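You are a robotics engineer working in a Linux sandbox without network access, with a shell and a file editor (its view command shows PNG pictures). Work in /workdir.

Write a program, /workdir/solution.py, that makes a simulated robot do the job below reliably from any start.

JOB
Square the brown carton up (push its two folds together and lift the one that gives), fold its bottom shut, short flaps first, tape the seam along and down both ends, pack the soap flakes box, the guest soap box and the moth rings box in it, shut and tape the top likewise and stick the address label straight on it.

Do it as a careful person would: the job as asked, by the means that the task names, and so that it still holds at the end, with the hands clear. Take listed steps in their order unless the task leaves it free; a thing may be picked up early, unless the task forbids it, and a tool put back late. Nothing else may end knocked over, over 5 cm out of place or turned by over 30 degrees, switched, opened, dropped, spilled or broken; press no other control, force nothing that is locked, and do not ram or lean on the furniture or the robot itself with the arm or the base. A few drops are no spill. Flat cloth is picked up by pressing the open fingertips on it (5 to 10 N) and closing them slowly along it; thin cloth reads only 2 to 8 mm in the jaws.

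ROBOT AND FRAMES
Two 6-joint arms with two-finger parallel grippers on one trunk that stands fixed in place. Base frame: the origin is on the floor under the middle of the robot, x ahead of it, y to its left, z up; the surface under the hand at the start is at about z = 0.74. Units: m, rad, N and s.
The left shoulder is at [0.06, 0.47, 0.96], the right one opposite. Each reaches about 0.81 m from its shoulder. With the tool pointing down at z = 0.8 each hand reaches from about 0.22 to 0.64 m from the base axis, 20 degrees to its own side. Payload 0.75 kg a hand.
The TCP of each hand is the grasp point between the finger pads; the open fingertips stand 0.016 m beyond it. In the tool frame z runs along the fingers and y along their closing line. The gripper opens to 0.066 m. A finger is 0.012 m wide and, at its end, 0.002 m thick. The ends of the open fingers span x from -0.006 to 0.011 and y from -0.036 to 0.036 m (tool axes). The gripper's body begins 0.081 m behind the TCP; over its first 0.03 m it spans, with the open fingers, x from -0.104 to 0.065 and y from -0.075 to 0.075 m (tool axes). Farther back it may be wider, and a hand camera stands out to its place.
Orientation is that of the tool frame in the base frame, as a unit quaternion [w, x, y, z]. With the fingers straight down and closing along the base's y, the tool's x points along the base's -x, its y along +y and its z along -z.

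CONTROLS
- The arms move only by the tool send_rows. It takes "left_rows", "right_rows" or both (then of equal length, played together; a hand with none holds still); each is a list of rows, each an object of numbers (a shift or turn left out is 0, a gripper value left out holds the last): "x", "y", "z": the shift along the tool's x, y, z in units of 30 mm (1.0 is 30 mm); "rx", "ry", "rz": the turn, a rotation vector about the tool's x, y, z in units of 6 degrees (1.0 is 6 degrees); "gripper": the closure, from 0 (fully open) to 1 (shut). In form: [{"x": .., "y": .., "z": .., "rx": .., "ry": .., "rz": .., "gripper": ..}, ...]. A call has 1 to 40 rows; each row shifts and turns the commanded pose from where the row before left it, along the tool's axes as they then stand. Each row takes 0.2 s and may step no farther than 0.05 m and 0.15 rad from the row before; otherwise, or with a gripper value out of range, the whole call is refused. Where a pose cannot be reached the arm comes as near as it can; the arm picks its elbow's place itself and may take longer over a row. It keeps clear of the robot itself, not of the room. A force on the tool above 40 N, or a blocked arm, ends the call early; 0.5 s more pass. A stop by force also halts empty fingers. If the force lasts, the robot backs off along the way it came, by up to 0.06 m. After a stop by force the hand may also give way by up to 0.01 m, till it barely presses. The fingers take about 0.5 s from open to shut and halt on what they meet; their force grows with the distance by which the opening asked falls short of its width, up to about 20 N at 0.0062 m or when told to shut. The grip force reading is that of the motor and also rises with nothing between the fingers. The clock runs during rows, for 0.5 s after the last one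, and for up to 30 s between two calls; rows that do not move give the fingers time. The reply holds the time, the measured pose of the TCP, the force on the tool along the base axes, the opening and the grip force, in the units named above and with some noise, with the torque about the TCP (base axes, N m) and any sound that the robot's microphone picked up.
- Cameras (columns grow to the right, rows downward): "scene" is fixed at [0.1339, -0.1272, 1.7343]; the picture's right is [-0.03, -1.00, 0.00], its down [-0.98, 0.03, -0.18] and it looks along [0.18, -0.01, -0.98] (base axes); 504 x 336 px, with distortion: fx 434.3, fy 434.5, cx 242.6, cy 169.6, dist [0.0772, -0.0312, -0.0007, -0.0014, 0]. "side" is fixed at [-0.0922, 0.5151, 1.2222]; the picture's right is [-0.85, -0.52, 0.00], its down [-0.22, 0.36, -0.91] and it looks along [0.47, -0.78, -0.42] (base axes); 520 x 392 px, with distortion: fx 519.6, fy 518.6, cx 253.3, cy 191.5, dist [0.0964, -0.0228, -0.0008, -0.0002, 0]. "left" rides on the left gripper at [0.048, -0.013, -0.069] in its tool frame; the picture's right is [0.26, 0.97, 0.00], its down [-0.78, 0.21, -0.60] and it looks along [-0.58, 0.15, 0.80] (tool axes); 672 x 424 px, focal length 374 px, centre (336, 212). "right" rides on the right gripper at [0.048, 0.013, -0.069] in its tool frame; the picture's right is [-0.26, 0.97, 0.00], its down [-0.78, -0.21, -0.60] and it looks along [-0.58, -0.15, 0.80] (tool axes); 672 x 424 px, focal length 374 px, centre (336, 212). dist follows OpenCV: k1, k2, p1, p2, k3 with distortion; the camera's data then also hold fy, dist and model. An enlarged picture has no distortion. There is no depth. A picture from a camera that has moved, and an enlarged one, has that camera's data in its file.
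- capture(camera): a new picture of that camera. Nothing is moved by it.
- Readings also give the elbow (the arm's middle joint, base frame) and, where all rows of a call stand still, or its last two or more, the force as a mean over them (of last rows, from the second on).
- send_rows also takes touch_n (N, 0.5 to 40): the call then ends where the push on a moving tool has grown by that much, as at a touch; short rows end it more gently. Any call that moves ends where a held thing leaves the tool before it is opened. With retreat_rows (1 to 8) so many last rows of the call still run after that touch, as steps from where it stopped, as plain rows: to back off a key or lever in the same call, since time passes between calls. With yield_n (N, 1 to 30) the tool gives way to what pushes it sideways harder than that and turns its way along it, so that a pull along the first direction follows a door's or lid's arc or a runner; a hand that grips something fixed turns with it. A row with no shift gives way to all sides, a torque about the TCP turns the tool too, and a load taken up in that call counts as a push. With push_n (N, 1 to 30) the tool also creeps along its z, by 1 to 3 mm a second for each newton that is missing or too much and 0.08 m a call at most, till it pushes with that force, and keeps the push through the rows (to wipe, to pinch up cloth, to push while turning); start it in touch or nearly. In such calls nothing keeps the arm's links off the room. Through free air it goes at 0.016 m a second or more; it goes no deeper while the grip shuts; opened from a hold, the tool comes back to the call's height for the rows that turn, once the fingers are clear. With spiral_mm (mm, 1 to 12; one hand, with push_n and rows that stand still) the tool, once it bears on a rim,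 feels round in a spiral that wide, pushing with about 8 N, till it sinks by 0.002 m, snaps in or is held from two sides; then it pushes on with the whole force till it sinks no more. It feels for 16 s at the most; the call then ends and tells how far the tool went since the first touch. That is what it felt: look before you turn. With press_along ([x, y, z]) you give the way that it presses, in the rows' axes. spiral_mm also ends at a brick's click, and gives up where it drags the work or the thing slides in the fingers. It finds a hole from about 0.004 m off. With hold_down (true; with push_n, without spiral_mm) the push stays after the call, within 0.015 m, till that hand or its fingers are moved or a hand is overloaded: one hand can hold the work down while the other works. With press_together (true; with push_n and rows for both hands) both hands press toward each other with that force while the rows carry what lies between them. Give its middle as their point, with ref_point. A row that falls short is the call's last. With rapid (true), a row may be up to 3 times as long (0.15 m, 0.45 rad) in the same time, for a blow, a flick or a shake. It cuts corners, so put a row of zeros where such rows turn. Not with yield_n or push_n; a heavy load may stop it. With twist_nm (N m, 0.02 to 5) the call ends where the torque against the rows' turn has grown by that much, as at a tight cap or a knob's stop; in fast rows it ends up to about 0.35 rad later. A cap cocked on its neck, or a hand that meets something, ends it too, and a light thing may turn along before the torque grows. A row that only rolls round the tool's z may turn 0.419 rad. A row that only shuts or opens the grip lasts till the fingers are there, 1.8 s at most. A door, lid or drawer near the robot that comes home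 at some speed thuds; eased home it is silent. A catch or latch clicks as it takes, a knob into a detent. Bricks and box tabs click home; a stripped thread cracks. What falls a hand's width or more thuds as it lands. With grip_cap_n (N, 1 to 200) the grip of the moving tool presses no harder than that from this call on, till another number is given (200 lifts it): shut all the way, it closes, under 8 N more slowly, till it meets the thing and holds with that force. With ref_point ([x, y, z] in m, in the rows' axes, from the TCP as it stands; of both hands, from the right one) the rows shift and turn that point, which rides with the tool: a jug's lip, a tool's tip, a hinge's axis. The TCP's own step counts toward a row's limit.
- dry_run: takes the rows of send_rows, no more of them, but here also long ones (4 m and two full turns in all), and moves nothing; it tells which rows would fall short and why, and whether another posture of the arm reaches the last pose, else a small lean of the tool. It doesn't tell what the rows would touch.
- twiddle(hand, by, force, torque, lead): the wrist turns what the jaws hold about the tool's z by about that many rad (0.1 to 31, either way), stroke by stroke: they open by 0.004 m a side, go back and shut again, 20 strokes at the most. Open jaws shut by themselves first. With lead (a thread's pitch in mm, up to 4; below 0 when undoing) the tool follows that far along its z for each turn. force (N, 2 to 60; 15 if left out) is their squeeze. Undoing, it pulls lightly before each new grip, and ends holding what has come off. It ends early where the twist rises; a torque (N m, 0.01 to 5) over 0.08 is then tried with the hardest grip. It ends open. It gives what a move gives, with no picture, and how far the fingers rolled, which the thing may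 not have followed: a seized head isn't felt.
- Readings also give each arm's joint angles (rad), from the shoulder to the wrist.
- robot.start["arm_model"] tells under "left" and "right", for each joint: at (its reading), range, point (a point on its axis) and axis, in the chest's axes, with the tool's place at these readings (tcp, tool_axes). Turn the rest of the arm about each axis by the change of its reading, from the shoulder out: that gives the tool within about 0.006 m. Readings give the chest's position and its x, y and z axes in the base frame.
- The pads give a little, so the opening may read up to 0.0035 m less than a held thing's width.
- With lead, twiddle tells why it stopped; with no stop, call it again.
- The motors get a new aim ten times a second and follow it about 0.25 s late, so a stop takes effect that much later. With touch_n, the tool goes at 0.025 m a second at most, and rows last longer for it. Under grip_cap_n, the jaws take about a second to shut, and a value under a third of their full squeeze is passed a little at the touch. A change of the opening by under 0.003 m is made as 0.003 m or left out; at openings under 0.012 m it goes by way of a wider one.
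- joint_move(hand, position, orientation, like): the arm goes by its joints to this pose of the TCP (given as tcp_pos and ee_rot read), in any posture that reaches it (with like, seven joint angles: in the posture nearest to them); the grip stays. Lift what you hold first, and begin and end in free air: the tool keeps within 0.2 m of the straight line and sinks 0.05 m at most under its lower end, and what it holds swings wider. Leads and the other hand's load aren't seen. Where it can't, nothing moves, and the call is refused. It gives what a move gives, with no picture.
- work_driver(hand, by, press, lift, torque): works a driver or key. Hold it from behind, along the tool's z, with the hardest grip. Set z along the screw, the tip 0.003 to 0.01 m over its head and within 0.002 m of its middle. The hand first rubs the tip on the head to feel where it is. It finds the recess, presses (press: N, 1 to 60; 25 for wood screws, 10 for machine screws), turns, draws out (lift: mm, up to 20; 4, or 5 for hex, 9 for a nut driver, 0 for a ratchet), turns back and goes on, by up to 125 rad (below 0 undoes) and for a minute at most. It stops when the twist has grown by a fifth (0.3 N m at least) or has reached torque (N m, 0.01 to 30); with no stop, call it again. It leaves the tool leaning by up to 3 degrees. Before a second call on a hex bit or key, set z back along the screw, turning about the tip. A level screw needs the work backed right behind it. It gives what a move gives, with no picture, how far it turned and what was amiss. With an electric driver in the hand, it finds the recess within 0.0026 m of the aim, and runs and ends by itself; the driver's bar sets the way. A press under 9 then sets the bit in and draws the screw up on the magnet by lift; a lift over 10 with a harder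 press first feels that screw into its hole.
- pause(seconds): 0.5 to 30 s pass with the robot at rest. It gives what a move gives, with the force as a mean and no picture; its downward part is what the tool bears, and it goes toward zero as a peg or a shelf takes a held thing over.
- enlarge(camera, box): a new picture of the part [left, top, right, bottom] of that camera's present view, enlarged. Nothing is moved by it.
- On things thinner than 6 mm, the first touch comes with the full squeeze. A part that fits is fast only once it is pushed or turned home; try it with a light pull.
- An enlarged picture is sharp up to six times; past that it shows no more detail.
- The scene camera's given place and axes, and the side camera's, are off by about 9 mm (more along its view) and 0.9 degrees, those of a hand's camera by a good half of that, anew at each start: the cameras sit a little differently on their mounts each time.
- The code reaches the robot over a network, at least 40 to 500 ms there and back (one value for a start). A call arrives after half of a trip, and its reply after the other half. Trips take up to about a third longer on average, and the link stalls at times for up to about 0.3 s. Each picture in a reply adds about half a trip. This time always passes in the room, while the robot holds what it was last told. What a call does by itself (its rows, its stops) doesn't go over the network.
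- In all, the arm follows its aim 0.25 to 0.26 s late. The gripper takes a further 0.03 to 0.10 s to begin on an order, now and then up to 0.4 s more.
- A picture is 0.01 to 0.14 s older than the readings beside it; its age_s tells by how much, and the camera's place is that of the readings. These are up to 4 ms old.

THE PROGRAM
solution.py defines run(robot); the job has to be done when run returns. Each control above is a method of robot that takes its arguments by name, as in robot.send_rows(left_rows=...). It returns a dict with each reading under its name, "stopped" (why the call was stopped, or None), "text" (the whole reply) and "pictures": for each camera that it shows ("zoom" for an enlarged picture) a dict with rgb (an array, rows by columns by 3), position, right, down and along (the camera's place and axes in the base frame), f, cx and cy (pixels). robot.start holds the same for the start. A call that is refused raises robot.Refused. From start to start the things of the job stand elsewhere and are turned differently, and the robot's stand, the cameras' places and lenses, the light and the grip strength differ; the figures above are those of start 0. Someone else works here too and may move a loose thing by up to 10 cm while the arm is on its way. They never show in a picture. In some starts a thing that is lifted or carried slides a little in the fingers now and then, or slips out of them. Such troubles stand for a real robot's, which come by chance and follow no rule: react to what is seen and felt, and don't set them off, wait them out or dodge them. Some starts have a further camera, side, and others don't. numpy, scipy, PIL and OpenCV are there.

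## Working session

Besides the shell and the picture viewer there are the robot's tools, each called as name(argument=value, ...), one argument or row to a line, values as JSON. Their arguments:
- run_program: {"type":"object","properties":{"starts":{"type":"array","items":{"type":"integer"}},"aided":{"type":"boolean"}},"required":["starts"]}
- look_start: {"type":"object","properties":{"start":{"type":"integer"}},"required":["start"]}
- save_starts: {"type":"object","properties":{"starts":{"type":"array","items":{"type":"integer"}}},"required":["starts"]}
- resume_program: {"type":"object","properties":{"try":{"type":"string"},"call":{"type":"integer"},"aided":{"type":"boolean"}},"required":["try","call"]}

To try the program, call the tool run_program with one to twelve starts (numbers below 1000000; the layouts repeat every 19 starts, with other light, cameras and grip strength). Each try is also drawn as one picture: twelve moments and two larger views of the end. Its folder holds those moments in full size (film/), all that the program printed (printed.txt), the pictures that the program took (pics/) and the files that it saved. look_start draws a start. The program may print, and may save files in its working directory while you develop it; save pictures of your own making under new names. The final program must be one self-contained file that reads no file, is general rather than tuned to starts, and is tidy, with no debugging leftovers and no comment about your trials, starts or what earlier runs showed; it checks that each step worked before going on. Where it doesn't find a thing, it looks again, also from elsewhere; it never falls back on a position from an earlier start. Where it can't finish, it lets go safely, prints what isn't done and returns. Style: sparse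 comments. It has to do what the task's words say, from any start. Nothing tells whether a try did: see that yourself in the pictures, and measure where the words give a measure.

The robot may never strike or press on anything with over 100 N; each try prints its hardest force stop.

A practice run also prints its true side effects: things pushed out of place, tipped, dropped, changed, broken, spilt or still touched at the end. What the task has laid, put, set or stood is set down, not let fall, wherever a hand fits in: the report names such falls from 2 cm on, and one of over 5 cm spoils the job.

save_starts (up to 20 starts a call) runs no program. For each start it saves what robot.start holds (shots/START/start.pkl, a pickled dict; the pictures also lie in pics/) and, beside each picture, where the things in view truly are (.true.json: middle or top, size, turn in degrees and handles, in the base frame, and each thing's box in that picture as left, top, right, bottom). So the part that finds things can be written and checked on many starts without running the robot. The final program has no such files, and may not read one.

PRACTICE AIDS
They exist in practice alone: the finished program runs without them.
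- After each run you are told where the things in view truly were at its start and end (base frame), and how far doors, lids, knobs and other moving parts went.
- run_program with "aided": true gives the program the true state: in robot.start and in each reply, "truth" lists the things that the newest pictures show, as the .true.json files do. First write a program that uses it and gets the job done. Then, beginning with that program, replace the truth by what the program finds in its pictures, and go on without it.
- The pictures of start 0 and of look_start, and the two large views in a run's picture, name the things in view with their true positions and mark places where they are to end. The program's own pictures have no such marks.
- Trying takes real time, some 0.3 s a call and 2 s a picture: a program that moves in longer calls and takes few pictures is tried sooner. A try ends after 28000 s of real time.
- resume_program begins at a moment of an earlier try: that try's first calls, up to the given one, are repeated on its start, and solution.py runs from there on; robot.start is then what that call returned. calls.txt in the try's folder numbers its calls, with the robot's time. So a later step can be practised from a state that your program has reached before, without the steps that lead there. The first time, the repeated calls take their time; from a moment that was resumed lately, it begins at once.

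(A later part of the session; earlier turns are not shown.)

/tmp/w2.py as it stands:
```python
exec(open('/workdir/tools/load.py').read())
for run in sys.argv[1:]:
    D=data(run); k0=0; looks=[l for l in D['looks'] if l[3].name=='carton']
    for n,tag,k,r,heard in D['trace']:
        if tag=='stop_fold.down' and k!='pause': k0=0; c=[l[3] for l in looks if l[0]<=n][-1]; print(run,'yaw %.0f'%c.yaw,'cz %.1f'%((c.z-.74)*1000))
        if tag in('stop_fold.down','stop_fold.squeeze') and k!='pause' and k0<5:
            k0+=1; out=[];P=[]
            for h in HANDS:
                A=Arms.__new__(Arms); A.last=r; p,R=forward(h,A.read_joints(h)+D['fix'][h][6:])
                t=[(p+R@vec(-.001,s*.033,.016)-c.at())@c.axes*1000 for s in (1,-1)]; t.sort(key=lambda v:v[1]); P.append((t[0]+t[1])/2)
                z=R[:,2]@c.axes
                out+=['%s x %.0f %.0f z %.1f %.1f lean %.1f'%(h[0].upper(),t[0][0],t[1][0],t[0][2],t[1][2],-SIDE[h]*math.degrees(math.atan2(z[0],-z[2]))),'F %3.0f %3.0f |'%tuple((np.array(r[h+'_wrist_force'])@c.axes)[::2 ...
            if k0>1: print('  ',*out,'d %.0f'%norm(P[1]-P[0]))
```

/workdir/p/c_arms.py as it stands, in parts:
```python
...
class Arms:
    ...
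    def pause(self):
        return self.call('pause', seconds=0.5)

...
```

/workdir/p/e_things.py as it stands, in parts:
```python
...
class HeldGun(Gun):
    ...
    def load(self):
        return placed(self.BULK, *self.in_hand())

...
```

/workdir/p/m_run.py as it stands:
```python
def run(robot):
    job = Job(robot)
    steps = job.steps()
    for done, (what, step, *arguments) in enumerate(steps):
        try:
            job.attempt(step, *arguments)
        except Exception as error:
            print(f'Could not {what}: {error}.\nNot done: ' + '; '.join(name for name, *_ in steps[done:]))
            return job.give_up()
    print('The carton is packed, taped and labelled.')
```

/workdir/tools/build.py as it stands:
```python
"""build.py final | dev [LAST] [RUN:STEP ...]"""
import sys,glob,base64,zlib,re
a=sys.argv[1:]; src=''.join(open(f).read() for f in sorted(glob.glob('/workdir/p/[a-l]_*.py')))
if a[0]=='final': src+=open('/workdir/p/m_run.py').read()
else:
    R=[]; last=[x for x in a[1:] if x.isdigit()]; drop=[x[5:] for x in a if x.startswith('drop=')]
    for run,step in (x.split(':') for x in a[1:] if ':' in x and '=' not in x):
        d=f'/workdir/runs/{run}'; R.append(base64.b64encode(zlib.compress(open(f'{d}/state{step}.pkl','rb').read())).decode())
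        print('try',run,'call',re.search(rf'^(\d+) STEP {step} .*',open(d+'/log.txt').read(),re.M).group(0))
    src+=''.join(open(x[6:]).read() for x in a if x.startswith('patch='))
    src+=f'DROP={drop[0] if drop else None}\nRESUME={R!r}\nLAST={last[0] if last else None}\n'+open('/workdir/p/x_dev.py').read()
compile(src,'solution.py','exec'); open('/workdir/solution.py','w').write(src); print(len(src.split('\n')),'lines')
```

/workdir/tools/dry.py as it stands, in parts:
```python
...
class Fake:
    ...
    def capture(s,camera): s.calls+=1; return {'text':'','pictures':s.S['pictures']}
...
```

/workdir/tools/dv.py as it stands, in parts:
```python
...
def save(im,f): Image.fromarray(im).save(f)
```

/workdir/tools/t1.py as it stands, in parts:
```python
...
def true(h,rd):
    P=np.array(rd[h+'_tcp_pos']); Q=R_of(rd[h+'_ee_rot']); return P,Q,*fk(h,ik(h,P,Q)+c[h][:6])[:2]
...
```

```bash
cd /workdir && sed -n 1,62p p/g_strokes.py; sed -n '/^class Arms/,/^class Room/p' p/c_arms.py
```

```text
# ---------------------------------------------------------------- strokes: what one hand does in a step

ENOUGH = 0.015


class Stroke:
    """Named phases of poses, made anew from the things as they were last seen, in one of several variants."""

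    def __init__(self, make, hand, *things, enough=ENOUGH):
        self.make, self.hand, self.things, self.enough = make, hand, things, enough
        self.variant, self.path, self.slack = make.variants[0], None, None

    def phases(self, variant=None):
        return self.make(self.hand, *self.things, **(variant or self.variant))

    def __getitem__(self, phase):
        return self.phases()[phase]

    def touches(self):
        return [self.things[0].name if name == 'box' else name for name in self.make.touches]

    def kept_apart(self, phases):
        """The room between the hand and the stroke's carton in the phases that must not touch it."""
        cartons = (thing.solids() for thing in self.things if isinstance(thing, Carton))
        hands = [placed(self.tool(), *pose) for name in self.make.apart for pose in phases[name]]
        return gaps(np.array(hands), joined(cartons)).min() - 0.008 if hands else ENOUGH

    def tool(self):
        loads = [thing.load() for thing in self.things if isinstance(thing, HeldGun)]
        return joined([hand_shape(self.hand, self.make.width), *loads])


def stroke(width=OPEN, touches=('carton',), apart=(), cost=0.02, **choices):
    """Declares a stroke. Of its variants the first are best: each later one loses a share of the room that counts."""
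    def declare(make):
        make.width, make.touches, make.apart, make.cost = width, touches, apart, cost
        make.variants = [dict(zip(choices, values)) for values in itertools.product(*choices.values())]
        make.variants.sort(key=lambda variant: sum(choices[key].index(value) for key, value in variant.items()))
        return make
    return declare


def leaning(out, lean):
    """The direction of fingers that point down while the hand leans out."""
    return -Z * cos(lean) - out * sin(lean)


def raised(pose, by):
    return moved(pose, by * Z)


@stroke(touches=(), side=(0, 25, -25, 70, 140), steep=(48, 60), flip=(1, -1))
def watch(hand, thing, side, steep, flip):
    """Aims the hand's camera at a thing from its own side."""
    line = rot(Z, -SIDE[hand] * side) @ vec(0, -SIDE[hand] * cos(steep), sin(steep))
    return dict(start=[looking(hand, thing.middle() + 0.38 * line, thing.middle(), flip * Z)])


def sliding(start, end):
    """The carton's places on its way over the table, which bends toward the robot, where there is more room."""
    for share in sweep(0, 1, 0.125):
        ahead = share ** 2 if end.x > start.x else 1 - (1 - share) ** 2.5
class Arms:
    """Drives the arms in true joint angles, which are the read ones plus a calibrated offset."""

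    def __init__(self, robot):
        self.robot, self.last = robot, robot.start
        self.offset = {hand: np.zeros(6) for hand in HANDS}
        self.width = {hand: self.last[hand + '_width'] for hand in HANDS}
        self.load = {hand: NOTHING for hand in HANDS}
        self.sent, self.aim, self.drag, self.bias, self.unsure = {}, {}, {}, {}, {}
        self.heard = ''
        for hand in HANDS:
            self.resync(hand)

    def call(self, name, **arguments):
        self.last = getattr(self.robot, name)(**arguments)
        self.heard += ''.join(line for line in self.last['text'].splitlines() if line.startswith('heard'))
        if self.last['stopped']:
            for hand in HANDS:
                if name == 'pause' or hand + '_rows' in arguments or hand == arguments.get('hand'):
                    self.resync(hand)
            return False
        return True

    def pause(self):
        return self.call('pause', seconds=0.5)

    def read_pose(self, hand):
        w, x, y, z = self.last[hand + '_ee_rot']
        return np.array(self.last[hand + '_tcp_pos']), Rotation.from_quat([x, y, z, w]).as_matrix()

    def read_joints(self, hand):
        coarse = np.delete(self.last[hand + '_joint angles'], 2)
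        fine = nearest_posture(hand, [self.read_pose(hand)], coarse)
        return fine[0] if fine is not None and np.abs(fine[0] - coarse).max() < 0.012 else coarse

    def joints(self, hand):
        return self.read_joints(hand) + self.offset[hand]

    def pose(self, hand):
        return forward(hand, self.joints(hand))

    def goal(self, hand):
        return forward(hand, self.aim[hand])

    def lag(self, hand, point):
        """How far a point that rides with the tool is from where it is aimed."""
        (p, R), (P, Q) = self.pose(hand), self.goal(hand)
        return p - P + (R - Q) @ point

    def opening(self, hand):
        return self.last[hand + '_width']

    def force(self, hand):
        return np.array(self.last[hand + '_wrist_force'])

    def tool_shape(self, hand, width=None):
        return joined([hand_shape(hand, max(self.width[hand], self.opening(hand)) if width is None else width),
                       self.load[hand]])

    def shape(self, hand):
        return arm_shape(hand, self.joints(hand), self.tool_shape(hand))

    def resync(self, hand):
        self.sent[hand], self.aim[hand] = self.read_pose(hand), self.joints(hand)
        self.drag[hand], self.bias[hand], self.unsure[hand] = np.zeros(6), np.zeros(6), True

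    def command(self, hand, q):
        """The pose to ask for so that the joints come to rest at q, despite weight and friction."""
        self.drag[hand] = np.clip(self.drag[hand] + (q - self.aim[hand]) / 0.003, -1, 1)
        self.aim[hand] = q
        return q - self.offset[hand] + sag(q) + STICTION * self.drag[hand] + self.bias[hand]

    def swing(self, hand, q):
        """One move by the joints; it also fixes what the commanded pose is."""
        asked = self.command(hand, q)
        self.sent[hand], self.unsure[hand] = forward(hand, asked), False
        x, y, z, w = Rotation.from_matrix(self.sent[hand][1]).as_quat().tolist()
        try:
            return self.call('joint_move', hand=hand, position=self.sent[hand][0].tolist(), orientation=[w, x, y, z],
                             like=np.insert(asked, 2, 0).tolist())
        except self.robot.Refused:
            self.resync(hand)
            return False

    def follow(self, paths, widths=(), **options):
        """Plays joint paths of equal length, a row for each entry. False if the robot stopped early."""
        self.width.update(widths)
        rows = {hand: [] for hand in paths}
        for entry in zip(*paths.values()):
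            poses = {hand: forward(hand, self.command(hand, q)) for hand, q in zip(paths, entry)}
            n = max(steps_between(self.sent[hand], poses[hand], 0.049, 0.147) for hand in paths)
            for hand in paths:
                for p, R in blend(self.sent[hand], poses[hand], np.arange(1, n + 1) / n):
                    p0, R0 = self.sent[hand]
                    values = [*(p - p0) @ R0 / 0.03, *np.degrees(turn_of(R0.T @ R)) / 6]
                    row = dict(zip(('x', 'y', 'z', 'rx', 'ry', 'rz'), map(float, values)))
                    if hand in widths:
                        row['gripper'] = float(np.clip(1 - widths[hand] / OPEN, 0, 1))
                    rows[hand].append(row)
                    self.sent[hand] = p0 + R0 @ vec(*values[:3]) * 0.03, R0 @ turned(np.radians(values[3:]) * 6)
        return self.play(rows, **options)

    def play(self, rows, **options):
        """A row that falls short ends its call; if it does so by little, the other rows still follow."""
        done, missed = 0, 0.0
        while done < max(map(len, rows.values())):
            if not self.call('send_rows', **{hand + '_rows': part[done:done + 40] for hand, part in rows.items()}, **options):
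                return False
            short = re.search(r': row (\d+) .*short by ([\d.]+) m and ([\d.]+) rad', self.last['text'])
            if 'out of reach' in self.last['text']:
                missed += float(short[2]) + 0.07 * float(short[3]) if short else 1
                self.unsure.update(dict.fromkeys(rows, True))
            if missed > 0.02:
                for hand in rows:
                    self.resync(hand)
                return False
            done += int(short[1]) if short else 40
        return True

    def grip(self, hand, width, **options):
        return self.follow({hand: [self.aim[hand]]}, {hand: width}, **options)

    def trace(self, tracks, step, turn=0.12):
        """Joint paths from the present aim through pose lists."""
        n = max(map(len, tracks.values()))
        dense = fill({hand: [self.goal(hand), *track, *track[-1:] * (n - len(track))]
                      for hand, track in tracks.items()}, step, turn)
        paths = {hand: nearest_posture(hand, poses, self.aim[hand]) for hand, poses in dense.items()}
        for hand, q in paths.items():
            if q is None or joint_room(q[1:] - self.offset[hand]) < -0.03:
                raise Trouble(f'the {hand} hand cannot reach where it has to go')
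        return paths

    def move(self, tracks, step, turn):
        return self.follow({hand: eased(q)[1:] for hand, q in self.trace(tracks, step, turn).items()})

    def relax(self):
        self.bias = {hand: np.zeros(6) for hand in HANDS}

    def correct(self, hand, free):
        """Leans the command against a load, so that the fingertips keep their aim across a direction."""
        error = -self.lag(hand, 0.016 * Z)
        twist = np.r_[error - free * (error @ free), turn_of(self.goal(hand)[1] @ self.pose(hand)[1].T)]
        self.bias[hand] = self.bias[hand] + 0.8 * np.linalg.lstsq(jacobian(hand, self.joints(hand)), twist, 1e-2)[0]


class Room:
```

```bash
cd /workdir && python tools/build.py dev 3 && OMP_NUM_THREADS=1 timeout 500 python tools/smoke.py 3 2>&1 | tail -3 | cut -c1-200
```

```text
2768 lines
finished | call 123 real 45 MB 90
calls 124
```

run_program(
  starts=[124,126],
  aided=true,
)

```text
start 124: the program ran to its end; ended at 398 s after 252 calls; force stops 0; side effects: none; picture: runs/107_start124/film.png
truly, at the start (base frame, m): brown carton middle [0.423, -0.125, 0.742], turned -118.0 degrees; soap flakes box middle [0.401, 0.093, 0.77], turned -168.0 degrees; brown carton inside top [0.386, -0.105, 0.818], turned -118.0 degrees; guest soap box middle [0.402, 0.199, 0.76], turned -47.0 degrees; moth rings box middle [0.302, 0.177, 0.771], turned 36.0 degrees; address label middle [0.517, 0.182, 0.815], turned -98.0 degrees; brown carton left bottom flap middle [0.364, -0.06, 0.748], turned to 0.0 degrees (shut 90.0, open 0.0); brown carton front bottom flap middle [0.347, -0.085, 0.742], turned to 0.0 degrees (shut 90.0, open 0.0); brown carton left wall middle [0.437, -0.098, 0.748], turned to 2.0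 degrees (shut 90.0, open 0.0); brown carton back bottom flap middle [0.277, -0.217, 0.751], turned to 0.0 degrees (shut 90.0, open 0.0); brown carton back wall middle [0.354, -0.257, 0.751], turned to 178.0 degrees (shut 90.0, open 0.0); brown carton right bottom flap middle [0.267, -0.246, 0.744], turned to -0.0 degrees (shut 90.0, open 0.0); label feeder middle [0.543, 0.179, 0.777], turned -98.0 degrees; brown carton left top flap middle [0.51, -0.136, 0.748], turned to 0.0 degrees (shut 90.0, open 0.0); brown carton front top flap middle [0.5, -0.165, 0.742], turned to 0.0 degrees (shut 90.0, open 0.0); brown carton right wall middle [0.339, -0.284, 0.744], turned to 2.0 degrees (shut 90.0, open 0.0)
truly, at the end (base frame, m): soap flakes box middle [0.448, 0.324, 0.77], turned -88.0 degrees; brown carton inside top [0.311, -0.009, 0.82], turned -89.0 degrees; guest soap box middle [0.375, 0.421, 0.76], turned -89.0 degrees; moth rings box middle [0.258, 0.419, 0.771], turned 2.0 degrees; address label middle [0.517, 0.182, 0.815], turned -98.0 degrees; brown carton left bottom flap middle [0.278, 0.065, 0.818], turned to 40.9 degrees (shut 90.0, open 0.0); brown carton left wall middle [0.351, 0.091, 0.82], turned to 83.7 degrees (shut 90.0, open 0.0); brown carton back wall middle [0.354, -0.024, 0.896], turned to 96.3 degrees (shut 90.0, open 0.0); brown carton right wall middle [0.355, -0.123, 0.819], turned to 83.7 degrees (shut 90.0, open 0.0); brown carton back bottom flap middle [0.268, -0.026, 0.898], turned to -1.3 degrees (shut 90.0, open 0.0); brown carton back top flap middle [0.441, -0.022, 0.895], turned to 0.0 degrees (shut 90.0, open 0.0); brown carton right bottom flap middle [0.273, -0.124, 0.82], turned to -0.0 degrees (shut 90.0, open 0.0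); brown carton right top flap middle [0.438, -0.121, 0.818], turned to -0.0 degrees (shut 90.0, open 0.0); brown carton front bottom flap middle [0.266, -0.01, 0.743], turned to -2.2 degrees (shut 90.0, open 0.0); brown carton left top flap middle [0.433, 0.093, 0.819], turned to 0.0 degrees (shut 90.0, open 0.0); brown carton front top flap middle [0.438, -0.006, 0.742], turned to 0.3 degrees (shut 90.0, open 0.0)
truly, parts that move: brown carton left bottom flap turns from 90 (shut) to 0 (open) degrees: 0 at the start, 0 to 83 on the way, 40.9 at the end; brown carton front bottom flap turns from 90 (shut) to 0 (open) degrees: 0 at the start, -2.2 to 0.1 on the way, -2.2 at the end; brown carton left wall turns from 90 (shut) to 0 (open) degrees: 2 at the start, 2 to 93 on the way, 83.7 at the end; brown carton back bottom flap turns from 90 (shut) to 0 (open) degrees: 0 at the start, -5.3 to 0 on the way, -1.3 at the end; brown carton back wall turns from 90 (shut) to 0 (open) degrees: 178 at the start, 87 to 178 on the way, 96.3 at the end; brown carton right bottom flap turns from 90 (shut) to 0 (open) degrees: -0 at the start, -0 to -0 on the way, -0 at the end; brown carton left top flap turns from 90 (shut) to 0 (open) degrees: 0 at the start, 0 to 0 on the way, 0 at the end; brown carton front top flap turns from 90 (shut) to 0 (open) degrees: 0 at the start, 0 to 0.3 on the way, 0.3 at the end
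116 park_box.near Try 1 of 6: the guest soap box has moved.
finished | call 252 real 498 MB 395

start 126: the program ran to its end; ended at 502 s after 302 calls; force stops 0; side effects: none; picture: runs/107_start126/film.png
truly, at the start (base frame, m): soap flakes box middle [0.41, 0.114, 0.77], turned -94.0 degrees; brown carton inside top [0.435, -0.185, 0.818], turned -82.0 degrees; guest soap box middle [0.448, 0.23, 0.76], turned -92.0 degrees; moth rings box middle [0.322, 0.153, 0.771], turned -96.0 degrees; address label middle [0.553, 0.154, 0.815], turned -76.0 degrees; brown carton back wall middle [0.498, -0.328, 0.751], turned to 178.0 degrees (shut 90.0, open 0.0); brown carton back bottom flap middle [0.413, -0.34, 0.751], turned to 0.0 degrees (shut 90.0, open 0.0); brown carton right wall middle [0.502, -0.358, 0.744], turned to 2.0 degrees (shut 90.0, open 0.0); brown carton right bottom flap middle [0.421, -0.369, 0.744], turned to -0.0 degrees (shut 90.0, open 0.0); brown carton front bottom flap middle [0.391, -0.192, 0.742], turned to 0.0 degrees (shut 90.0, open 0.0); brown carton back top flap middle [0.584, -0.316, 0.751], turned to 0.0 degrees (shut 90.0, open 0.0); brown carton left wall middle [0.472, -0.15, 0.748], turned to 2.0 degrees (shut 90.0, open 0.0); brown carton left bottom flap middle [0.391, -0.161, 0.748], turned to 0.0 degrees (shut 90.0, open 0.0); brown carton front top flap middle [0.562, -0.167, 0.742], turned to 0.0 degrees (shut 90.0, open 0.0); brown carton left top flap middle [0.554, -0.138, 0.748], turned to 0.0 degrees (shut 90.0, open 0.0); red tape gun middle [0.519, -0.514, 0.769], turned -10.0 degrees
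truly, at the end (base frame, m): soap flakes box middle [0.458, 0.345, 0.77], turned 0.0 degrees; brown carton inside top [0.354, -0.101, 0.82], turned -89.0 degrees; guest soap box middle [0.555, 0.318, 0.76], turned 0.0 degrees; moth rings box middle [0.364, 0.439, 0.771], turned -179.0 degrees; address label middle [0.553, 0.154, 0.815], turned -76.0 degrees; brown carton left bottom flap middle [0.324, -0.027, 0.818], turned to 43.7 degrees (shut 90.0, open 0.0); brown carton left wall middle [0.396, -0.001, 0.82], turned to 84.4 degrees (shut 90.0, open 0.0); brown carton back wall middle [0.398, -0.115, 0.896], turned to 95.6 degrees (shut 90.0, open 0.0); brown carton right wall middle [0.398, -0.214, 0.819], turned to 84.4 degrees (shut 90.0, open 0.0); brown carton back bottom flap middle [0.311, -0.115, 0.897], turned to 0.0 degrees (shut 90.0, open 0.0); brown carton back top flap middle [0.484, -0.114, 0.895], turned to 0.0 degrees (shut 90.0, open 0.0); brown carton right bottom flap middle [0.315, -0.215, 0.82], turned to -0.0 degrees (shut 90.0, open 0.0); brown carton right top flap middle [0.48, -0.213, 0.818], turned to -0.0 degrees (shut 90.0, open 0.0); brown carton front bottom flap middle [0.309, -0.101, 0.743], turned to -1.9 degrees (shut 90.0, open 0.0); brown carton left top flap middle [0.478, 0.0, 0.819], turned to 0.0 degrees (shut 90.0, open 0.0); brown carton front top flap middle [0.482, -0.099, 0.742], turned to 0.3 degrees (shut 90.0, open 0.0)
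truly, parts that move: brown carton back wall turns from 90 (shut) to 0 (open) degrees: 178 at the start, 87.8 to 178 on the way, 95.6 at the end; brown carton back bottom flap turns from 90 (shut) to 0 (open) degrees: 0 at the start, 0 to 0 on the way, 0 at the end; brown carton right wall turns from 90 (shut) to 0 (open) degrees: 2 at the start, 2 to 92.2 on the way, 84.4 at the end; brown carton right bottom flap turns from 90 (shut) to 0 (open) degrees: -0 at the start, -0 to -0 on the way, -0 at the end; brown carton front bottom flap turns from 90 (shut) to 0 (open) degrees: 0 at the start, -1.9 to 0.1 on the way, -1.9 at the end; brown carton back top flap turns from 90 (shut) to 0 (open) degrees: 0 at the start, 0 to 0 on the way, 0 at the end; brown carton left wall turns from 90 (shut) to 0 (open) degrees: 2 at the start, 2 to 92.2 on the way, 84.4 at the end; brown carton left bottom flap turns from 90 (shut) to 0 (open) degrees: 0 at the start, 0 to 89 on the way, 43.7 at the end
209 lift_fold.away Try 1 of 6: the carton is not to be seen.
finished | call 302 real 594 MB 400
```

```bash
cd /workdir && OMP_NUM_THREADS=1 python /tmp/w2.py 107_start124 107_start126 | cut -c1-200; for s in 124 126; do awk '/STEP 2/{f=1} f' runs/107_start$s/log.txt | grep -n "stop_fold\|lift_fold\|LOOK\|READY\|NOTE\|STEP" | cut -d: -f2- | cut -c1-190 | tail -42 | head -34; echo; done
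```

```text
107_start124 yaw -89 cz 2.3
   L x -111 -110 z 2.2 2.3 lean 12.3 F -15   7 | R x 251 252 z 7.5 8.7 lean 29.5 F  16  10 | d 362
   L x -110 -111 z 2.1 2.2 lean 12.1 F -18  10 | R x 251 251 z 17.1 17.2 lean 29.5 F  12  -6 | d 361
   L x -110 -110 z 2.1 2.1 lean 12.4 F -21  10 | R x 246 245 z 50.0 49.7 lean 29.7 F  13  -4 | d 358
   L x -108 -108 z 1.6 1.7 lean 12.9 F -25  13 | R x 235 235 z 78.7 78.8 lean 29.1 F  14  -0 | d 351
107_start126 yaw -89 cz 1.4
   L x -107 -106 z 7.4 8.3 lean 13.3 F -13   6 | R x 248 248 z 7.2 8.5 lean 29.4 F   6   4 | d 354
   L x -103 -104 z 7.6 7.6 lean 13.0 F -11   5 | R x 241 241 z 20.4 19.4 lean 30.0 F   0  -5 | d 345
   L x -103 -103 z 7.4 7.4 lean 13.0 F   2   7 | R x 237 237 z 50.0 49.8 lean 30.0 F   0  -5 | d 343
   L x -103 -103 z 7.5 7.5 lean 13.1 F   9   6 | R x 225 225 z 77.1 77.2 lean 29.1 F   1  -6 | d 336
107_start126 yaw -89 cz 1.4
   L x -110 -110 z 2.3 2.4 lean 12.3 F -17   5 | R x 252 253 z 5.9 6.4 lean 29.3 F  11   5 | d 363
   L x -110 -110 z 1.7 1.8 lean 12.2 F -21   6 | R x 252 252 z 20.0 19.9 lean 29.4 F  12  -6 | d 362
   L x -109 -109 z 1.5 1.6 lean 12.7 F -16   9 | R x 247 247 z 49.8 49.8 lean 29.8 F  12  -3 | d 359
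   L x -109 -108 z 1.2 1.5 lean 12.7 F -21   7 | R x 234 234 z 79.1 79.2 lean 29.0 F  10  -2 | d 351
184 STEP 2 square the carton up clock 298 real 344 MB 395
186 READY tow right {'lean': 0, 'sign': -1} 15
189 LOOK#13 carton 421,-128,-118.4 w2 n0 r0 f0 l0 -> 419,-129,-118.1 w2 n0 r0 f0 l0 share 0.96 sr | T - w2/2 F0 R-0 B0 L0
196 LOOK#14 carton 398,-63,-118.4 w2 n0 r0 f0 l0 -> 380,-53,-98.6 w2 n0 r0 f0 l0 share 0.95 sr | T - w2/2 F0 R-0 B0 L0
201 READY slide left {'lean': 12} 15 slide right {'lean': 12} 15
205 LOOK#15 carton 380,-53,-98.6 w2 n0 r0 f0 l0 -> 380,-55,-98.7 w2 n0 r0 f0 l0 share 0.98 slr | T [0.381, -0.052, 0.742] -98.0 t0 w2/2 F0 R-0 B0 L0
215 LOOK#16 carton 350,-30,-90.0 w2 n0 r0 f0 l0 -> 349,-29,-89.5 w2 n0 r0 f0 l0 share 0.98 slr | T [0.349, -0.026, 0.742] -89.0 t0 w2/2 F? R-0 B0 L0
216    to stop_fold send_ L[7, -6, -3] w65.8
217    to stop_fold send_ R[0, 2, 2] w65.9
217 READY stop_fold left {} 14 lift_fold right {'lean': 30} 15
221 LOOK#17 carton 349,-29,-89.5 w2 n0 r0 f0 l0 -> 349,-29,-89.5 w2 n0 r0 f0 l0 share 0.97 slr | T [0.349, -0.026, 0.742] -89.0 t0 w2/2 F0 R-0 B? L0
222    stop_fold.near send_ L[-5, 5, 3] w65.8 R[-1, -1, 2] w65.9
223    stop_fold.down send_ L[-4, 5, 2] w65.8 R[-4, -1, 4] w65.9
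224    stop_fold.squeeze send_ L[-6, 15, 7] w65.8 R[-4, -16, 10] w66.0
225    stop_fold.squeeze send_ L[-5, 18, 10] w65.8 R[6, -12, -6] w65.9
226    stop_fold.squeeze send_ L[-5, 21, 10] w65.8 R[1, -13, -4] w66.0
227    stop_fold.squeeze send_ L[-4, 25, 13] w65.8 R[-1, -14, 0] w65.9
228    stop_fold.squeeze send_ L[4, 1, 1] w65.8 R[0, -14, 2] w65.9
229    stop_fold.squeeze send_ L[5, 0, -1] w65.6 R[-2, -12, 4] w66.0
230    stop_fold.squeeze send_ L[2, 5, 1] w65.6 R[-6, -16, 14] w66.0
231    stop_fold.squeeze send_ L[0, 8, 10] w65.9 R[-5, -13, 14] w66.0
232    stop_fold.squeeze send_ L[1, 8, 8] w65.8 R[-6, -10, 16] w66.0
233    stop_fold.squeeze send_ L[1, 7, 7] w65.9 R[-4, -9, 16] w65.9
234    stop_fold.squeeze send_ L[0, 6, 6] w65.8 R[-4, -7, 16] w65.8
235    stop_fold.away send_ L[0, 0, -5] w65.8
239 LOOK#18 carton 349,-29,-89.5 w90 n0 r0 f0 l0 -> 351,-27,-89.2 w91 n0 r0 f0 l-1 share 0.94 slr | T [0.352, -0.024, 0.742] -89.0 t0 w91/91 F? R-0 B0 L0
243 READY brace left {'swing': 30, 'dip': 0.45, 'sign': 1} 14
247    lift_fold.lift send_ R[-2, -2, -4] w65.9
248    lift_fold.away send_ R[2, 1, -4] w65.9
252 LOOK#19 carton 351,-27,-89.2 w84 n0 r0 f0 l44 -> 353,-10,-89.3 w84 n0 r0 f0 l42 share 0.87 slr | T [0.352, -0.008, 0.743] -89.0 t1 w84/84 F-2 R-0 B-1 L41

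182    stop_fold.squeeze send_ L[0, -1, 2] w65.8 R[-6, -5, -1] w65.8
183    stop_fold.squeeze send_ L[1, -1, 3] w65.8 R[-7, -6, 0] w65.8
184    stop_fold.away send_ L[-1, 0, -5] w65.8
192 LOOK#12 carton 383,-122,-89.2 w90 n0 r0 f0 l0 -> 376,-119,-88.9 w88 n0 r0 f0 l4 share 0.46 slrslr | T [0.392, -0.116, 0.742] -89.0 t0 w2/2 F0 R-0 B0 L0
196 READY brace left {'swing': 30, 'dip': 0.45, 'sign': 1} 14
200    lift_fold.lift send_ R[0, 0, -6] w65.8
201    lift_fold.away send_ R[0, 1, -4] w65.8
209 LOOK#13 carton 376,-119,-88.9 w84 n0 r0 f0 l44 -> 378,-119,-89.0 w85 n0 r0 f0 l42 share 0.34 slrslr | T [0.392, -0.116, 0.742] -89.0 t0 w2/2 F0 R-0 B0 L0
209 NOTE lift_fold.away Try 1 of 6: the carton is not to be seen.
217 READY watch left {'side': 0, 'steep': 48, 'flip': 1} 15
218 READY watch right {'side': 0, 'steep': 48, 'flip': 1} 15
230 READY watch left {'side': 0, 'steep': 48, 'flip': 1} 15
231 READY watch right {'side': 0, 'steep': 48, 'flip': 1} 15
246 READY watch left {'side': 0, 'steep': 48, 'flip': 1} 15
249 READY watch right {'side': 25, 'steep': 48, 'flip': -1} 13
259 LOOK#14 carton 384,-116,-89.1 w2 n0 r0 f0 l0 -> 384,-119,-89.0 w2 n0 r0 f0 l0 share 0.97 s | T [0.392, -0.116, 0.742] -89.0 t0 w2/? F? R? B? L0
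260 READY watch left {'side': 0, 'steep': 48, 'flip': 1} 15
261 READY watch right {'side': 0, 'steep': 48, 'flip': 1} 15
265 LOOK#15 carton 384,-119,-89.0 w2 n0 r0 f0 l0 -> 384,-117,-89.0 w2 n0 r0 f0 l0 share 0.98 slr | T [0.392, -0.116, 0.742] -89.0 t0 w2/2 F0 R-0 B0 L0
266    to stop_fold send_ L[9, -11, -2] w65.5
267    to stop_fold send_ R[3, 1, 2] w65.8
267 READY stop_fold left {} 14 lift_fold right {'lean': 30} 14
271 LOOK#16 carton 384,-117,-89.0 w2 n0 r0 f0 l0 -> 385,-119,-89.1 w2 n0 r0 f0 l0 share 0.98 slr | T [0.392, -0.116, 0.742] -89.0 t0 w2/2 F0 R-0 B0 L0
272    stop_fold.near send_ L[-6, 8, 3] w65.5 R[0, -2, 2] w65.8
273    stop_fold.down send_ L[-6, 7, 2] w65.5 R[-6, 0, 4] w65.8
274    stop_fold.squeeze send_ L[-9, 17, 5] w65.5 R[0, -11, 5] w65.8
275    stop_fold.squeeze send_ L[-9, 21, 6] w65.8 R[4, -12, -6] w65.8
276    stop_fold.squeeze send_ L[-3, 16, 9] w65.8 R[0, -12, -3] w65.8
277    stop_fold.squeeze send_ L[-5, 21, 7] w65.5 R[-2, -10, -2] w65.8
278    stop_fold.squeeze send_ L[6, -4, -1] w65.5 R[-1, -8, -2] w65.8
279    stop_fold.squeeze send_ L[6, -2, 2] w65.8 R[-1, -9, 1] w65.8
280    stop_fold.squeeze send_ L[6, 0, 1] w65.8 R[-2, -10, 7] w65.8
281    stop_fold.squeeze send_ L[4, 2, -1] w65.8 R[-7, -13, 16] w66.0
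282    stop_fold.squeeze send_ L[-1, 7, 5] w65.8 R[-7, -12, 16] w66.0
```

```bash
cd /workdir && cat > solution.py <<'E'
import numpy as np
def run(robot):
    r = robot.pause(seconds=0.5)
    for h in ('left', 'right'): print(h, np.round(r[h + '_tcp_pos'], 4), r[h + '_ee_rot'], r[h + '_wrist_force'], r[h + '_joint angles'])
    for c in ('left', 'right', 'scene'): r = robot.capture(camera=c)
    print([(t['name'][13:], t['centre'], t['yaw'], t['tilt'], t.get('now')) for t in r['truth'] if 'wall' in t['name'] or t['name'] == 'brown carton'])
E
awk '/STEP 2/{f=1} f' runs/107_start126/log.txt | head -22 | cut -c1-190
```

```text
148 STEP 2 square the carton up clock 253 real 285 MB 400
149    to tow send_ R[-2, 2, -3] w0.0
150    to tow send_ R[2, 0, 3] w0.0
150 READY tow right {'lean': 0, 'sign': 1} 15
153 LOOK#9 carton 469,-181,-81.9 w2 n0 r0 f0 l0 -> 469,-182,-81.7 w2 n0 r0 f0 l0 share 0.96 sr | T [0.477, -0.179, 0.742] -82.0 t0 w2/2 F0 R-0 B0 L0
154    tow.near send_ R[-1, 0, 3] w0.0
155    tow.press send_ R[2, 1, 11] w0.0
156    tow.go send_ R[-6, -9, 9] w0.0
157    tow.away send_ R[0, -2, -5] w0.0
160 LOOK#10 carton 350,-105,-81.9 w2 n0 r0 f0 l0 -> 382,-123,-88.9 w2 n0 r0 f0 l0 share 0.96 sr | T [0.39, -0.119, 0.742] -89.0 t0 w2/2 F0 R-0 B0 L0
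161    to stop_fold send_ R[0, -1, -5] w0.0
162    to stop_fold send_ L[-2, 1, -3] w65.8
163    to stop_fold send_ L[-5, 8, 1] w65.8
164    to stop_fold send_ L[-8, 9, 0] w65.8
165    to stop_fold send_ R[1, 0, -3] w65.8
166    to stop_fold send_ R[2, 0, 3] w65.8
166 READY stop_fold left {} 14 lift_fold right {'lean': 30} 6
170 LOOK#11 carton 382,-123,-88.9 w2 n0 r0 f0 l0 -> 383,-122,-89.2 w2 n0 r0 f0 l0 share 0.96 slr | T [0.39, -0.119, 0.742] -89.0 t0 w2/2 F0 R-0 B0 L0
171    stop_fold.near send_ L[-7, 8, 3] w65.8 R[2, -1, 3] w65.8
172    stop_fold.down send_ L[-5, 8, 3] w65.8 R[-4, 0, 4] w65.8
173    stop_fold.squeeze send_ L[-8, 13, 6] w65.8 R[2, -6, 4] w65.8
174    stop_fold.squeeze send_ L[-7, 10, 5] w65.8 R[5, 0, -5] w65.8
```

resume_program(
  try="106_start124",
  call=260,
  aided=true,
)

```text
start 124: the program crashed; ended at 415 s after 4 calls; force stops 0; side effects: parcel right is still touched; parcel back is still touched; parcel left is still touched; picture: runs/108_start124/film.png
truly, at the start (base frame, m): brown carton middle [0.423, -0.125, 0.742], turned -118.0 degrees; soap flakes box middle [0.401, 0.093, 0.77], turned -168.0 degrees; brown carton inside top [0.386, -0.105, 0.818], turned -118.0 degrees; guest soap box middle [0.402, 0.199, 0.76], turned -47.0 degrees; moth rings box middle [0.302, 0.177, 0.771], turned 36.0 degrees; address label middle [0.517, 0.182, 0.815], turned -98.0 degrees; brown carton left bottom flap middle [0.364, -0.06, 0.748], turned to 0.0 degrees (shut 90.0, open 0.0); brown carton front bottom flap middle [0.347, -0.085, 0.742], turned to 0.0 degrees (shut 90.0, open 0.0); brown carton left wall middle [0.437, -0.098, 0.748], turned to 2.0 degrees (shut 90.0, open 0.0); brown carton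 back bottom flap middle [0.277, -0.217, 0.751], turned to 0.0 degrees (shut 90.0, open 0.0); brown carton back wall middle [0.354, -0.257, 0.751], turned to 178.0 degrees (shut 90.0, open 0.0); brown carton right bottom flap middle [0.267, -0.246, 0.744], turned to -0.0 degrees (shut 90.0, open 0.0); label feeder middle [0.543, 0.179, 0.777], turned -98.0 degrees; brown carton left top flap middle [0.51, -0.136, 0.748], turned to 0.0 degrees (shut 90.0, open 0.0); brown carton front top flap middle [0.5, -0.165, 0.742], turned to 0.0 degrees (shut 90.0, open 0.0); brown carton right wall middle [0.339, -0.284, 0.744], turned to 2.0 degrees (shut 90.0, open 0.0)
truly, at the end (base frame, m): brown carton middle [0.349, -0.004, 0.754], turned -90.0 degrees; soap flakes box middle [0.45, 0.327, 0.77], turned -89.0 degrees; brown carton inside top [0.307, 0.005, 0.83], turned -90.0 degrees; guest soap box middle [0.377, 0.425, 0.76], turned -89.0 degrees; moth rings box middle [0.257, 0.423, 0.771], turned 1.0 degrees; address label middle [0.517, 0.182, 0.815], turned -98.0 degrees; brown carton left wall middle [0.349, 0.027, 0.757], turned to 2.1 degrees (shut 90.0, open 0.0); brown carton right wall middle [0.35, -0.183, 0.778], turned to 2.1 degrees (shut 90.0, open 0.0); brown carton left top flap middle [0.431, 0.027, 0.757], turned to -0.3 degrees (shut 90.0, open 0.0); brown carton left bottom flap middle [0.267, 0.026, 0.757], turned to 0.2 degrees (shut 90.0, open 0.0); brown carton back wall middle [0.35, -0.152, 0.781], turned to 178.0 degrees (shut 90.0, open 0.0); brown carton right bottom flap middle [0.267, -0.183, 0.778], turned to 0.0 degrees (shut 90.0, open 0.0); brown carton right top flap middle [0.432, -0.182, 0.778], turned to 0.0 degrees (shut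 90.0, open 0.0); brown carton front top flap middle [0.435, -0.004, 0.754], turned to 0.4 degrees (shut 90.0, open 0.0); brown carton front bottom flap middle [0.263, -0.004, 0.754], turned to 0.0 degrees (shut 90.0, open 0.0); brown carton back bottom flap middle [0.263, -0.152, 0.781], turned to 0.4 degrees (shut 90.0, open 0.0)
truly, parts that move: brown carton left bottom flap turns from 90 (shut) to 0 (open) degrees: 0 at the start, 0 to 0.2 on the way, 0.2 at the end; brown carton front bottom flap turns from 90 (shut) to 0 (open) degrees: 0 at the start, 0 to 0 on the way, 0 at the end; brown carton left wall turns from 90 (shut) to 0 (open) degrees: 2 at the start, 2 to 2.1 on the way, 2.1 at the end; brown carton back bottom flap turns from 90 (shut) to 0 (open) degrees: 0 at the start, 0 to 0.4 on the way, 0.4 at the end; brown carton back wall turns from 90 (shut) to 0 (open) degrees: 178 at the start, 178 to 178 on the way, 178 at the end; brown carton right bottom flap turns from 90 (shut) to 0 (open) degrees: -0 at the start, -0 to -0 on the way, 0 at the end; brown carton left top flap turns from 90 (shut) to 0 (open) degrees: 0 at the start, -0.3 to 0 on the way, -0.3 at the end; brown carton front top flap turns from 90 (shut) to 0 (open) degrees: 0 at the start, 0 to 0.4 on the way, 0.4 at the end
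left [0.3506 0.1011 0.7641] [0.071, 0.696, 0.71, -0.081] [-6.2, 19.1, 12.7] [0.84, 0.625, 0.0, 1.717, 0.248, 0.661, -0.897]
right [ 0.3492 -0.2691  0.8033] [0.186, -0.66, 0.707, 0.174] [3.2, -13.1, -4.3] [0.349, 0.284, 0.0, 2.297, 0.99, 0.569, -2.009]
Traceback (most recent call last):
  File "solution.py", line 6, in run
    print([(t['name'][13:], t['centre'], t['yaw'], t['tilt'], t.get('now')) for t in r['truth'] if 'wall' in t['name'] or t['name'] == 'brown carton'])
                                         ~^^^^^^^
KeyError: 'yaw'
```

```bash
cd /workdir && ls runs/108_start124/pics | tail -8; python - <<'E'
from PIL import Image
import glob
f=sorted(glob.glob('/workdir/runs/108_start124/pics/*.png'))
L=[x for x in f if 'left' in x][-1];R=[x for x in f if 'right' in x][-1]
a,b=Image.open(L),Image.open(R)
im=Image.new('RGB',(a.width*2,a.height));im.paste(a,(0,0));im.paste(b,(a.width,0));im.save('/workdir/view/a.png')
E
ls runs/108_start124/pics/*true* 2>/dev/null | head -3; python - <<'E'
import json,glob
f=sorted(glob.glob('/workdir/shots/5/pics/*scene*.true.json'))[0]
T=json.load(open(f)); T=T if isinstance(T,list) else T.get('things',T)
for t in T:
    if 'wall' in t['name'] or t['name']=='brown carton': print({k:v for k,v in t.items() if k not in('box',)})
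E
```

```text
299_left.json
299_left.png
300_right.json
300_right.png
301_scene.json
301_scene.png
{'name': 'brown carton', 'centre': [0.295, -0.076, 0.742], 'size': [0.21, 0.096, 0.004], 'yaw': -76.0, 'tilt': 0, 'foot_top_z': [0.74, 0.743]}
{'name': 'brown carton back wall', 'centre': [0.331, -0.222, 0.751], 'moves': 'turns', 'axis': [-0.97, -0.24, 0.0], 'pivot': [0.357, -0.324, 0.749], 'now': 178.0, 'shut_open': [90.0, 0.0]}
{'name': 'brown carton left wall', 'centre': [0.287, -0.047, 0.748], 'moves': 'turns', 'axis': [-0.97, -0.24, 0.0], 'pivot': [0.306, -0.12, 0.749], 'now': 2.0, 'shut_open': [90.0, 0.0]}
```

View /workdir/view/a.png

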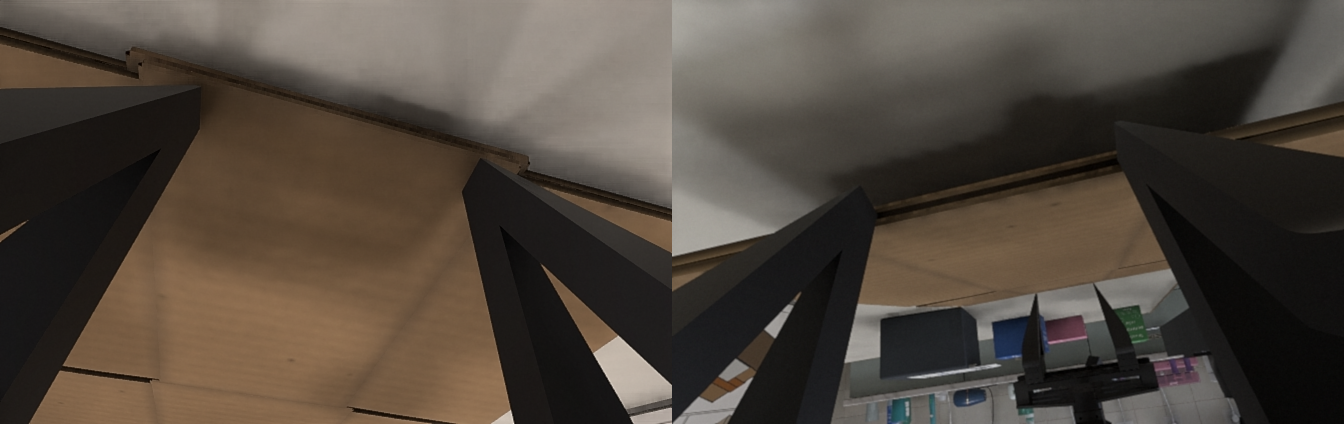

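```bash
cd /workdir && sed -e "s/'stop_fold.down' and/'stop_fold.near' and/; s/tag in('stop_fold.down'/tag in('stop_fold.near','stop_fold.down'/; s/k0<5/k0<4/; s/if k0>1: //" /tmp/w2.py > /tmp/w3.py && OMP_NUM_THREADS=1 python /tmp/w3.py 107_start124 107_start126 | cut -c1-200; sed -n '/^def tip_at/,/^$/p;/^def slanted/,/^$/p' p/*.py; sed -n '/^def hand_shape/,/^$/p' p/*.py; grep -n "STICTION\|def sag" -A1 p/[bc]*.py | head -20
```

```text
107_start124 yaw -89 cz 2.3
   L x -115 -115 z 13.5 13.6 lean 12.6 F  -5   3 | R x 266 266 z 20.3 20.7 lean 30.2 F   1   2 | d 381
   L x -110 -109 z 4.1 4.5 lean 13.3 F  -5   2 | R x 266 266 z 8.9 9.4 lean 29.9 F   1   4 | d 375
   L x -111 -110 z 2.2 2.3 lean 12.3 F -15   7 | R x 251 252 z 7.5 8.7 lean 29.5 F  16  10 | d 362
   L x -110 -111 z 2.1 2.2 lean 12.1 F -18  10 | R x 251 251 z 17.1 17.2 lean 29.5 F  12  -6 | d 361
107_start126 yaw -89 cz 1.4
   L x -115 -115 z 17.6 17.9 lean 13.2 F  -9   3 | R x 268 267 z 21.1 21.5 lean 29.7 F   1   3 | d 382
   L x -112 -112 z 6.0 6.5 lean 13.2 F  -8   3 | R x 267 267 z 8.4 8.7 lean 29.6 F   0   4 | d 379
   L x -107 -106 z 7.4 8.3 lean 13.3 F -13   6 | R x 248 248 z 7.2 8.5 lean 29.4 F   6   4 | d 354
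   L x -103 -104 z 7.6 7.6 lean 13.0 F -11   5 | R x 241 241 z 20.4 19.4 lean 30.0 F   0  -5 | d 345
107_start126 yaw -89 cz 1.4
   L x -115 -115 z 15.9 16.3 lean 13.5 F  -8   3 | R x 267 268 z 20.7 21.3 lean 29.8 F   2   2 | d 383
   L x -111 -111 z 4.2 4.6 lean 13.3 F  -7   2 | R x 268 268 z 7.7 8.0 lean 29.8 F  -0   4 | d 379
   L x -110 -110 z 2.3 2.4 lean 12.3 F -17   5 | R x 252 253 z 5.9 6.4 lean 29.3 F  11   5 | d 363
   L x -110 -110 z 1.7 1.8 lean 12.2 F -21   6 | R x 252 252 z 20.0 19.9 lean 29.4 F  12  -6 | d 362
def tip_at(point, axes, y=0.0, x=0.0035, depth=0.0):
    """The tool pose that puts a place at the fingers' ends on a point."""
    return point - axes @ vec(x, y, 0.016 - depth), axes

def slanted(out, lean):
    return frame_x(leaning(out, lean), out * cos(lean) - Z * sin(lean))

def hand_shape(hand, width):
    y = SIDE[hand] * 0.013
    parts = [block((-0.033, -0.035, -0.225), (0.03, 0.035, -0.1)),
             block((-0.033, -0.075, -0.1), (0.027, 0.075, -0.075)),
             block((0.035, y - 0.011, -0.088), (0.057, y + 0.011, -0.068)),
             block((-0.104, -0.022, -0.125), (-0.055, 0.022, -0.085)),
             block((-0.055, -0.02, -0.125), (-0.03, 0.02, -0.1))]
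    for near, far in zip(FINGER_CUTS, FINGER_CUTS[1:]):
        d = min(0.064, 0.3 * near + 0.7 * far)
        parts += [block((-0.001 - 0.42 * d, s * (width / 2 + 0.087 * near), 0.016 - far),
                        (0.008 + 0.31 * d, s * (width / 2 + 0.002 + 0.42 * d), 0.016 - near)) for s in (-1, 1)]
    return joined(parts)

p/c_arms.py:3:STICTION = vec(3.4, 15, 7.5, 4, 5, 4) * 1e-3
p/c_arms.py-4-NOTHING = joined([])
--
p/c_arms.py:7:def sag(q):
p/c_arms.py-8-    return vec(0, -0.012 - 0.057 * (0.06 * math.cos(q[1]) + 0.3 * math.sin(q[1])), -0.006, 0, 0, 0)
--
p/c_arms.py:86:        return q - self.offset[hand] + sag(q) + STICTION * self.drag[hand] + self.bias[hand]
p/c_arms.py-87-
```

```bash
cd /workdir && OMP_NUM_THREADS=1 python /tmp/w3.py 101_start98 105_start98 2>&1 | cut -c1-130 | head -30; OMP_NUM_THREADS=1 python /tmp/w3.py 101_start9[2-7] 095_start* 2>&1 | awk '/yaw/{printf "\n%s cz %s:", $1,$5; k=0; next} {k++; if(k==2||k==3) printf " | L x %s z %s %s F %s %s R z %s",$3,$6,$7,$11,$12,$19}'
```

```text
101_start98 yaw -84 cz -1.8
   L x -112 -111 z 13.7 14.3 lean 3.5 F  -6   4 | R x 268 269 z 18.4 18.4 lean 29.7 F   1   3 | d 380
   L x -110 -110 z 2.8 3.2 lean 3.4 F -10   8 | R x 267 267 z 7.3 8.1 lean 30.1 F   0   4 | d 377
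   L x -110 -109 z 2.3 2.3 lean 2.3 F -20  12 | R x 253 254 z 6.6 8.4 lean 29.6 F  16  14 | d 363
   L x -110 -108 z 2.5 2.5 lean 1.9 F -26  14 | R x 253 254 z 18.3 18.1 lean 29.2 F  14  -5 | d 363
101_start98 yaw -84 cz -1.8
   L x -113 -112 z 13.7 14.0 lean 3.2 F  -5   1 | R x 267 267 z 18.4 18.5 lean 29.8 F  -0   4 | d 380
   L x -111 -110 z 2.6 2.9 lean 3.2 F  -9   5 | R x 268 268 z 6.7 7.4 lean 29.9 F   1   3 | d 378
   L x -108 -108 z 2.6 2.8 lean 2.6 F -19  11 | R x 254 255 z 6.3 7.8 lean 29.4 F  18  14 | d 363
   L x -109 -107 z 2.7 3.0 lean 2.4 F -20  13 | R x 254 255 z 19.2 19.4 lean 29.6 F  13  -6 | d 363
101_start98 yaw -85 cz -1.8
   L x -114 -114 z 14.0 14.3 lean 3.3 F  -6   3 | R x 269 269 z 20.8 21.1 lean 29.7 F   1   3 | d 382
   L x -112 -112 z 2.6 3.0 lean 3.2 F  -8   6 | R x 267 267 z 7.2 7.7 lean 30.1 F   0   3 | d 379
   L x -110 -110 z 2.6 2.6 lean 2.3 F -19   9 | R x 253 253 z 6.5 7.9 lean 29.6 F  17  13 | d 363
   L x -110 -109 z 2.6 2.8 lean 2.2 F -24  13 | R x 253 253 z 19.1 19.3 lean 29.3 F  13  -6 | d 363
101_start98 yaw -84 cz -1.8
   L x -112 -111 z 13.2 13.4 lean 3.2 F  -6   3 | R x 267 267 z 19.2 19.6 lean 29.9 F   2   3 | d 379
   L x -111 -110 z 2.5 2.7 lean 3.3 F -11  10 | R x 268 268 z 7.7 8.2 lean 29.9 F   1   4 | d 378
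   L x -110 -109 z 2.5 2.6 lean 2.4 F -21  12 | R x 253 254 z 6.3 7.4 lean 29.4 F  17  14 | d 363
   L x -109 -109 z 2.6 2.6 lean 2.2 F -26  14 | R x 253 253 z 20.4 20.8 lean 29.6 F  13  -5 | d 363
105_start98 yaw -84 cz -1.8
   L x -111 -111 z 14.2 14.2 lean 13.1 F  -5   3 | R x 268 268 z 19.8 20.2 lean 29.9 F   2   3 | d 379
   L x -109 -109 z 4.4 4.7 lean 13.3 F  -8  15 | R x 268 268 z 7.3 7.8 lean 29.8 F   2   4 | d 377
   L x -109 -108 z 4.2 4.8 lean 12.6 F -20  13 | R x 253 255 z 6.5 7.8 lean 29.5 F  16  11 | d 362
   L x -108 -108 z 4.2 4.6 lean 12.5 F -21  13 | R x 253 253 z 19.3 19.2 lean 29.3 F  13  -5 | d 361
 | L x line z <module>  F   R z  | L x looks=[l z in D['looks'] F   R z 
```

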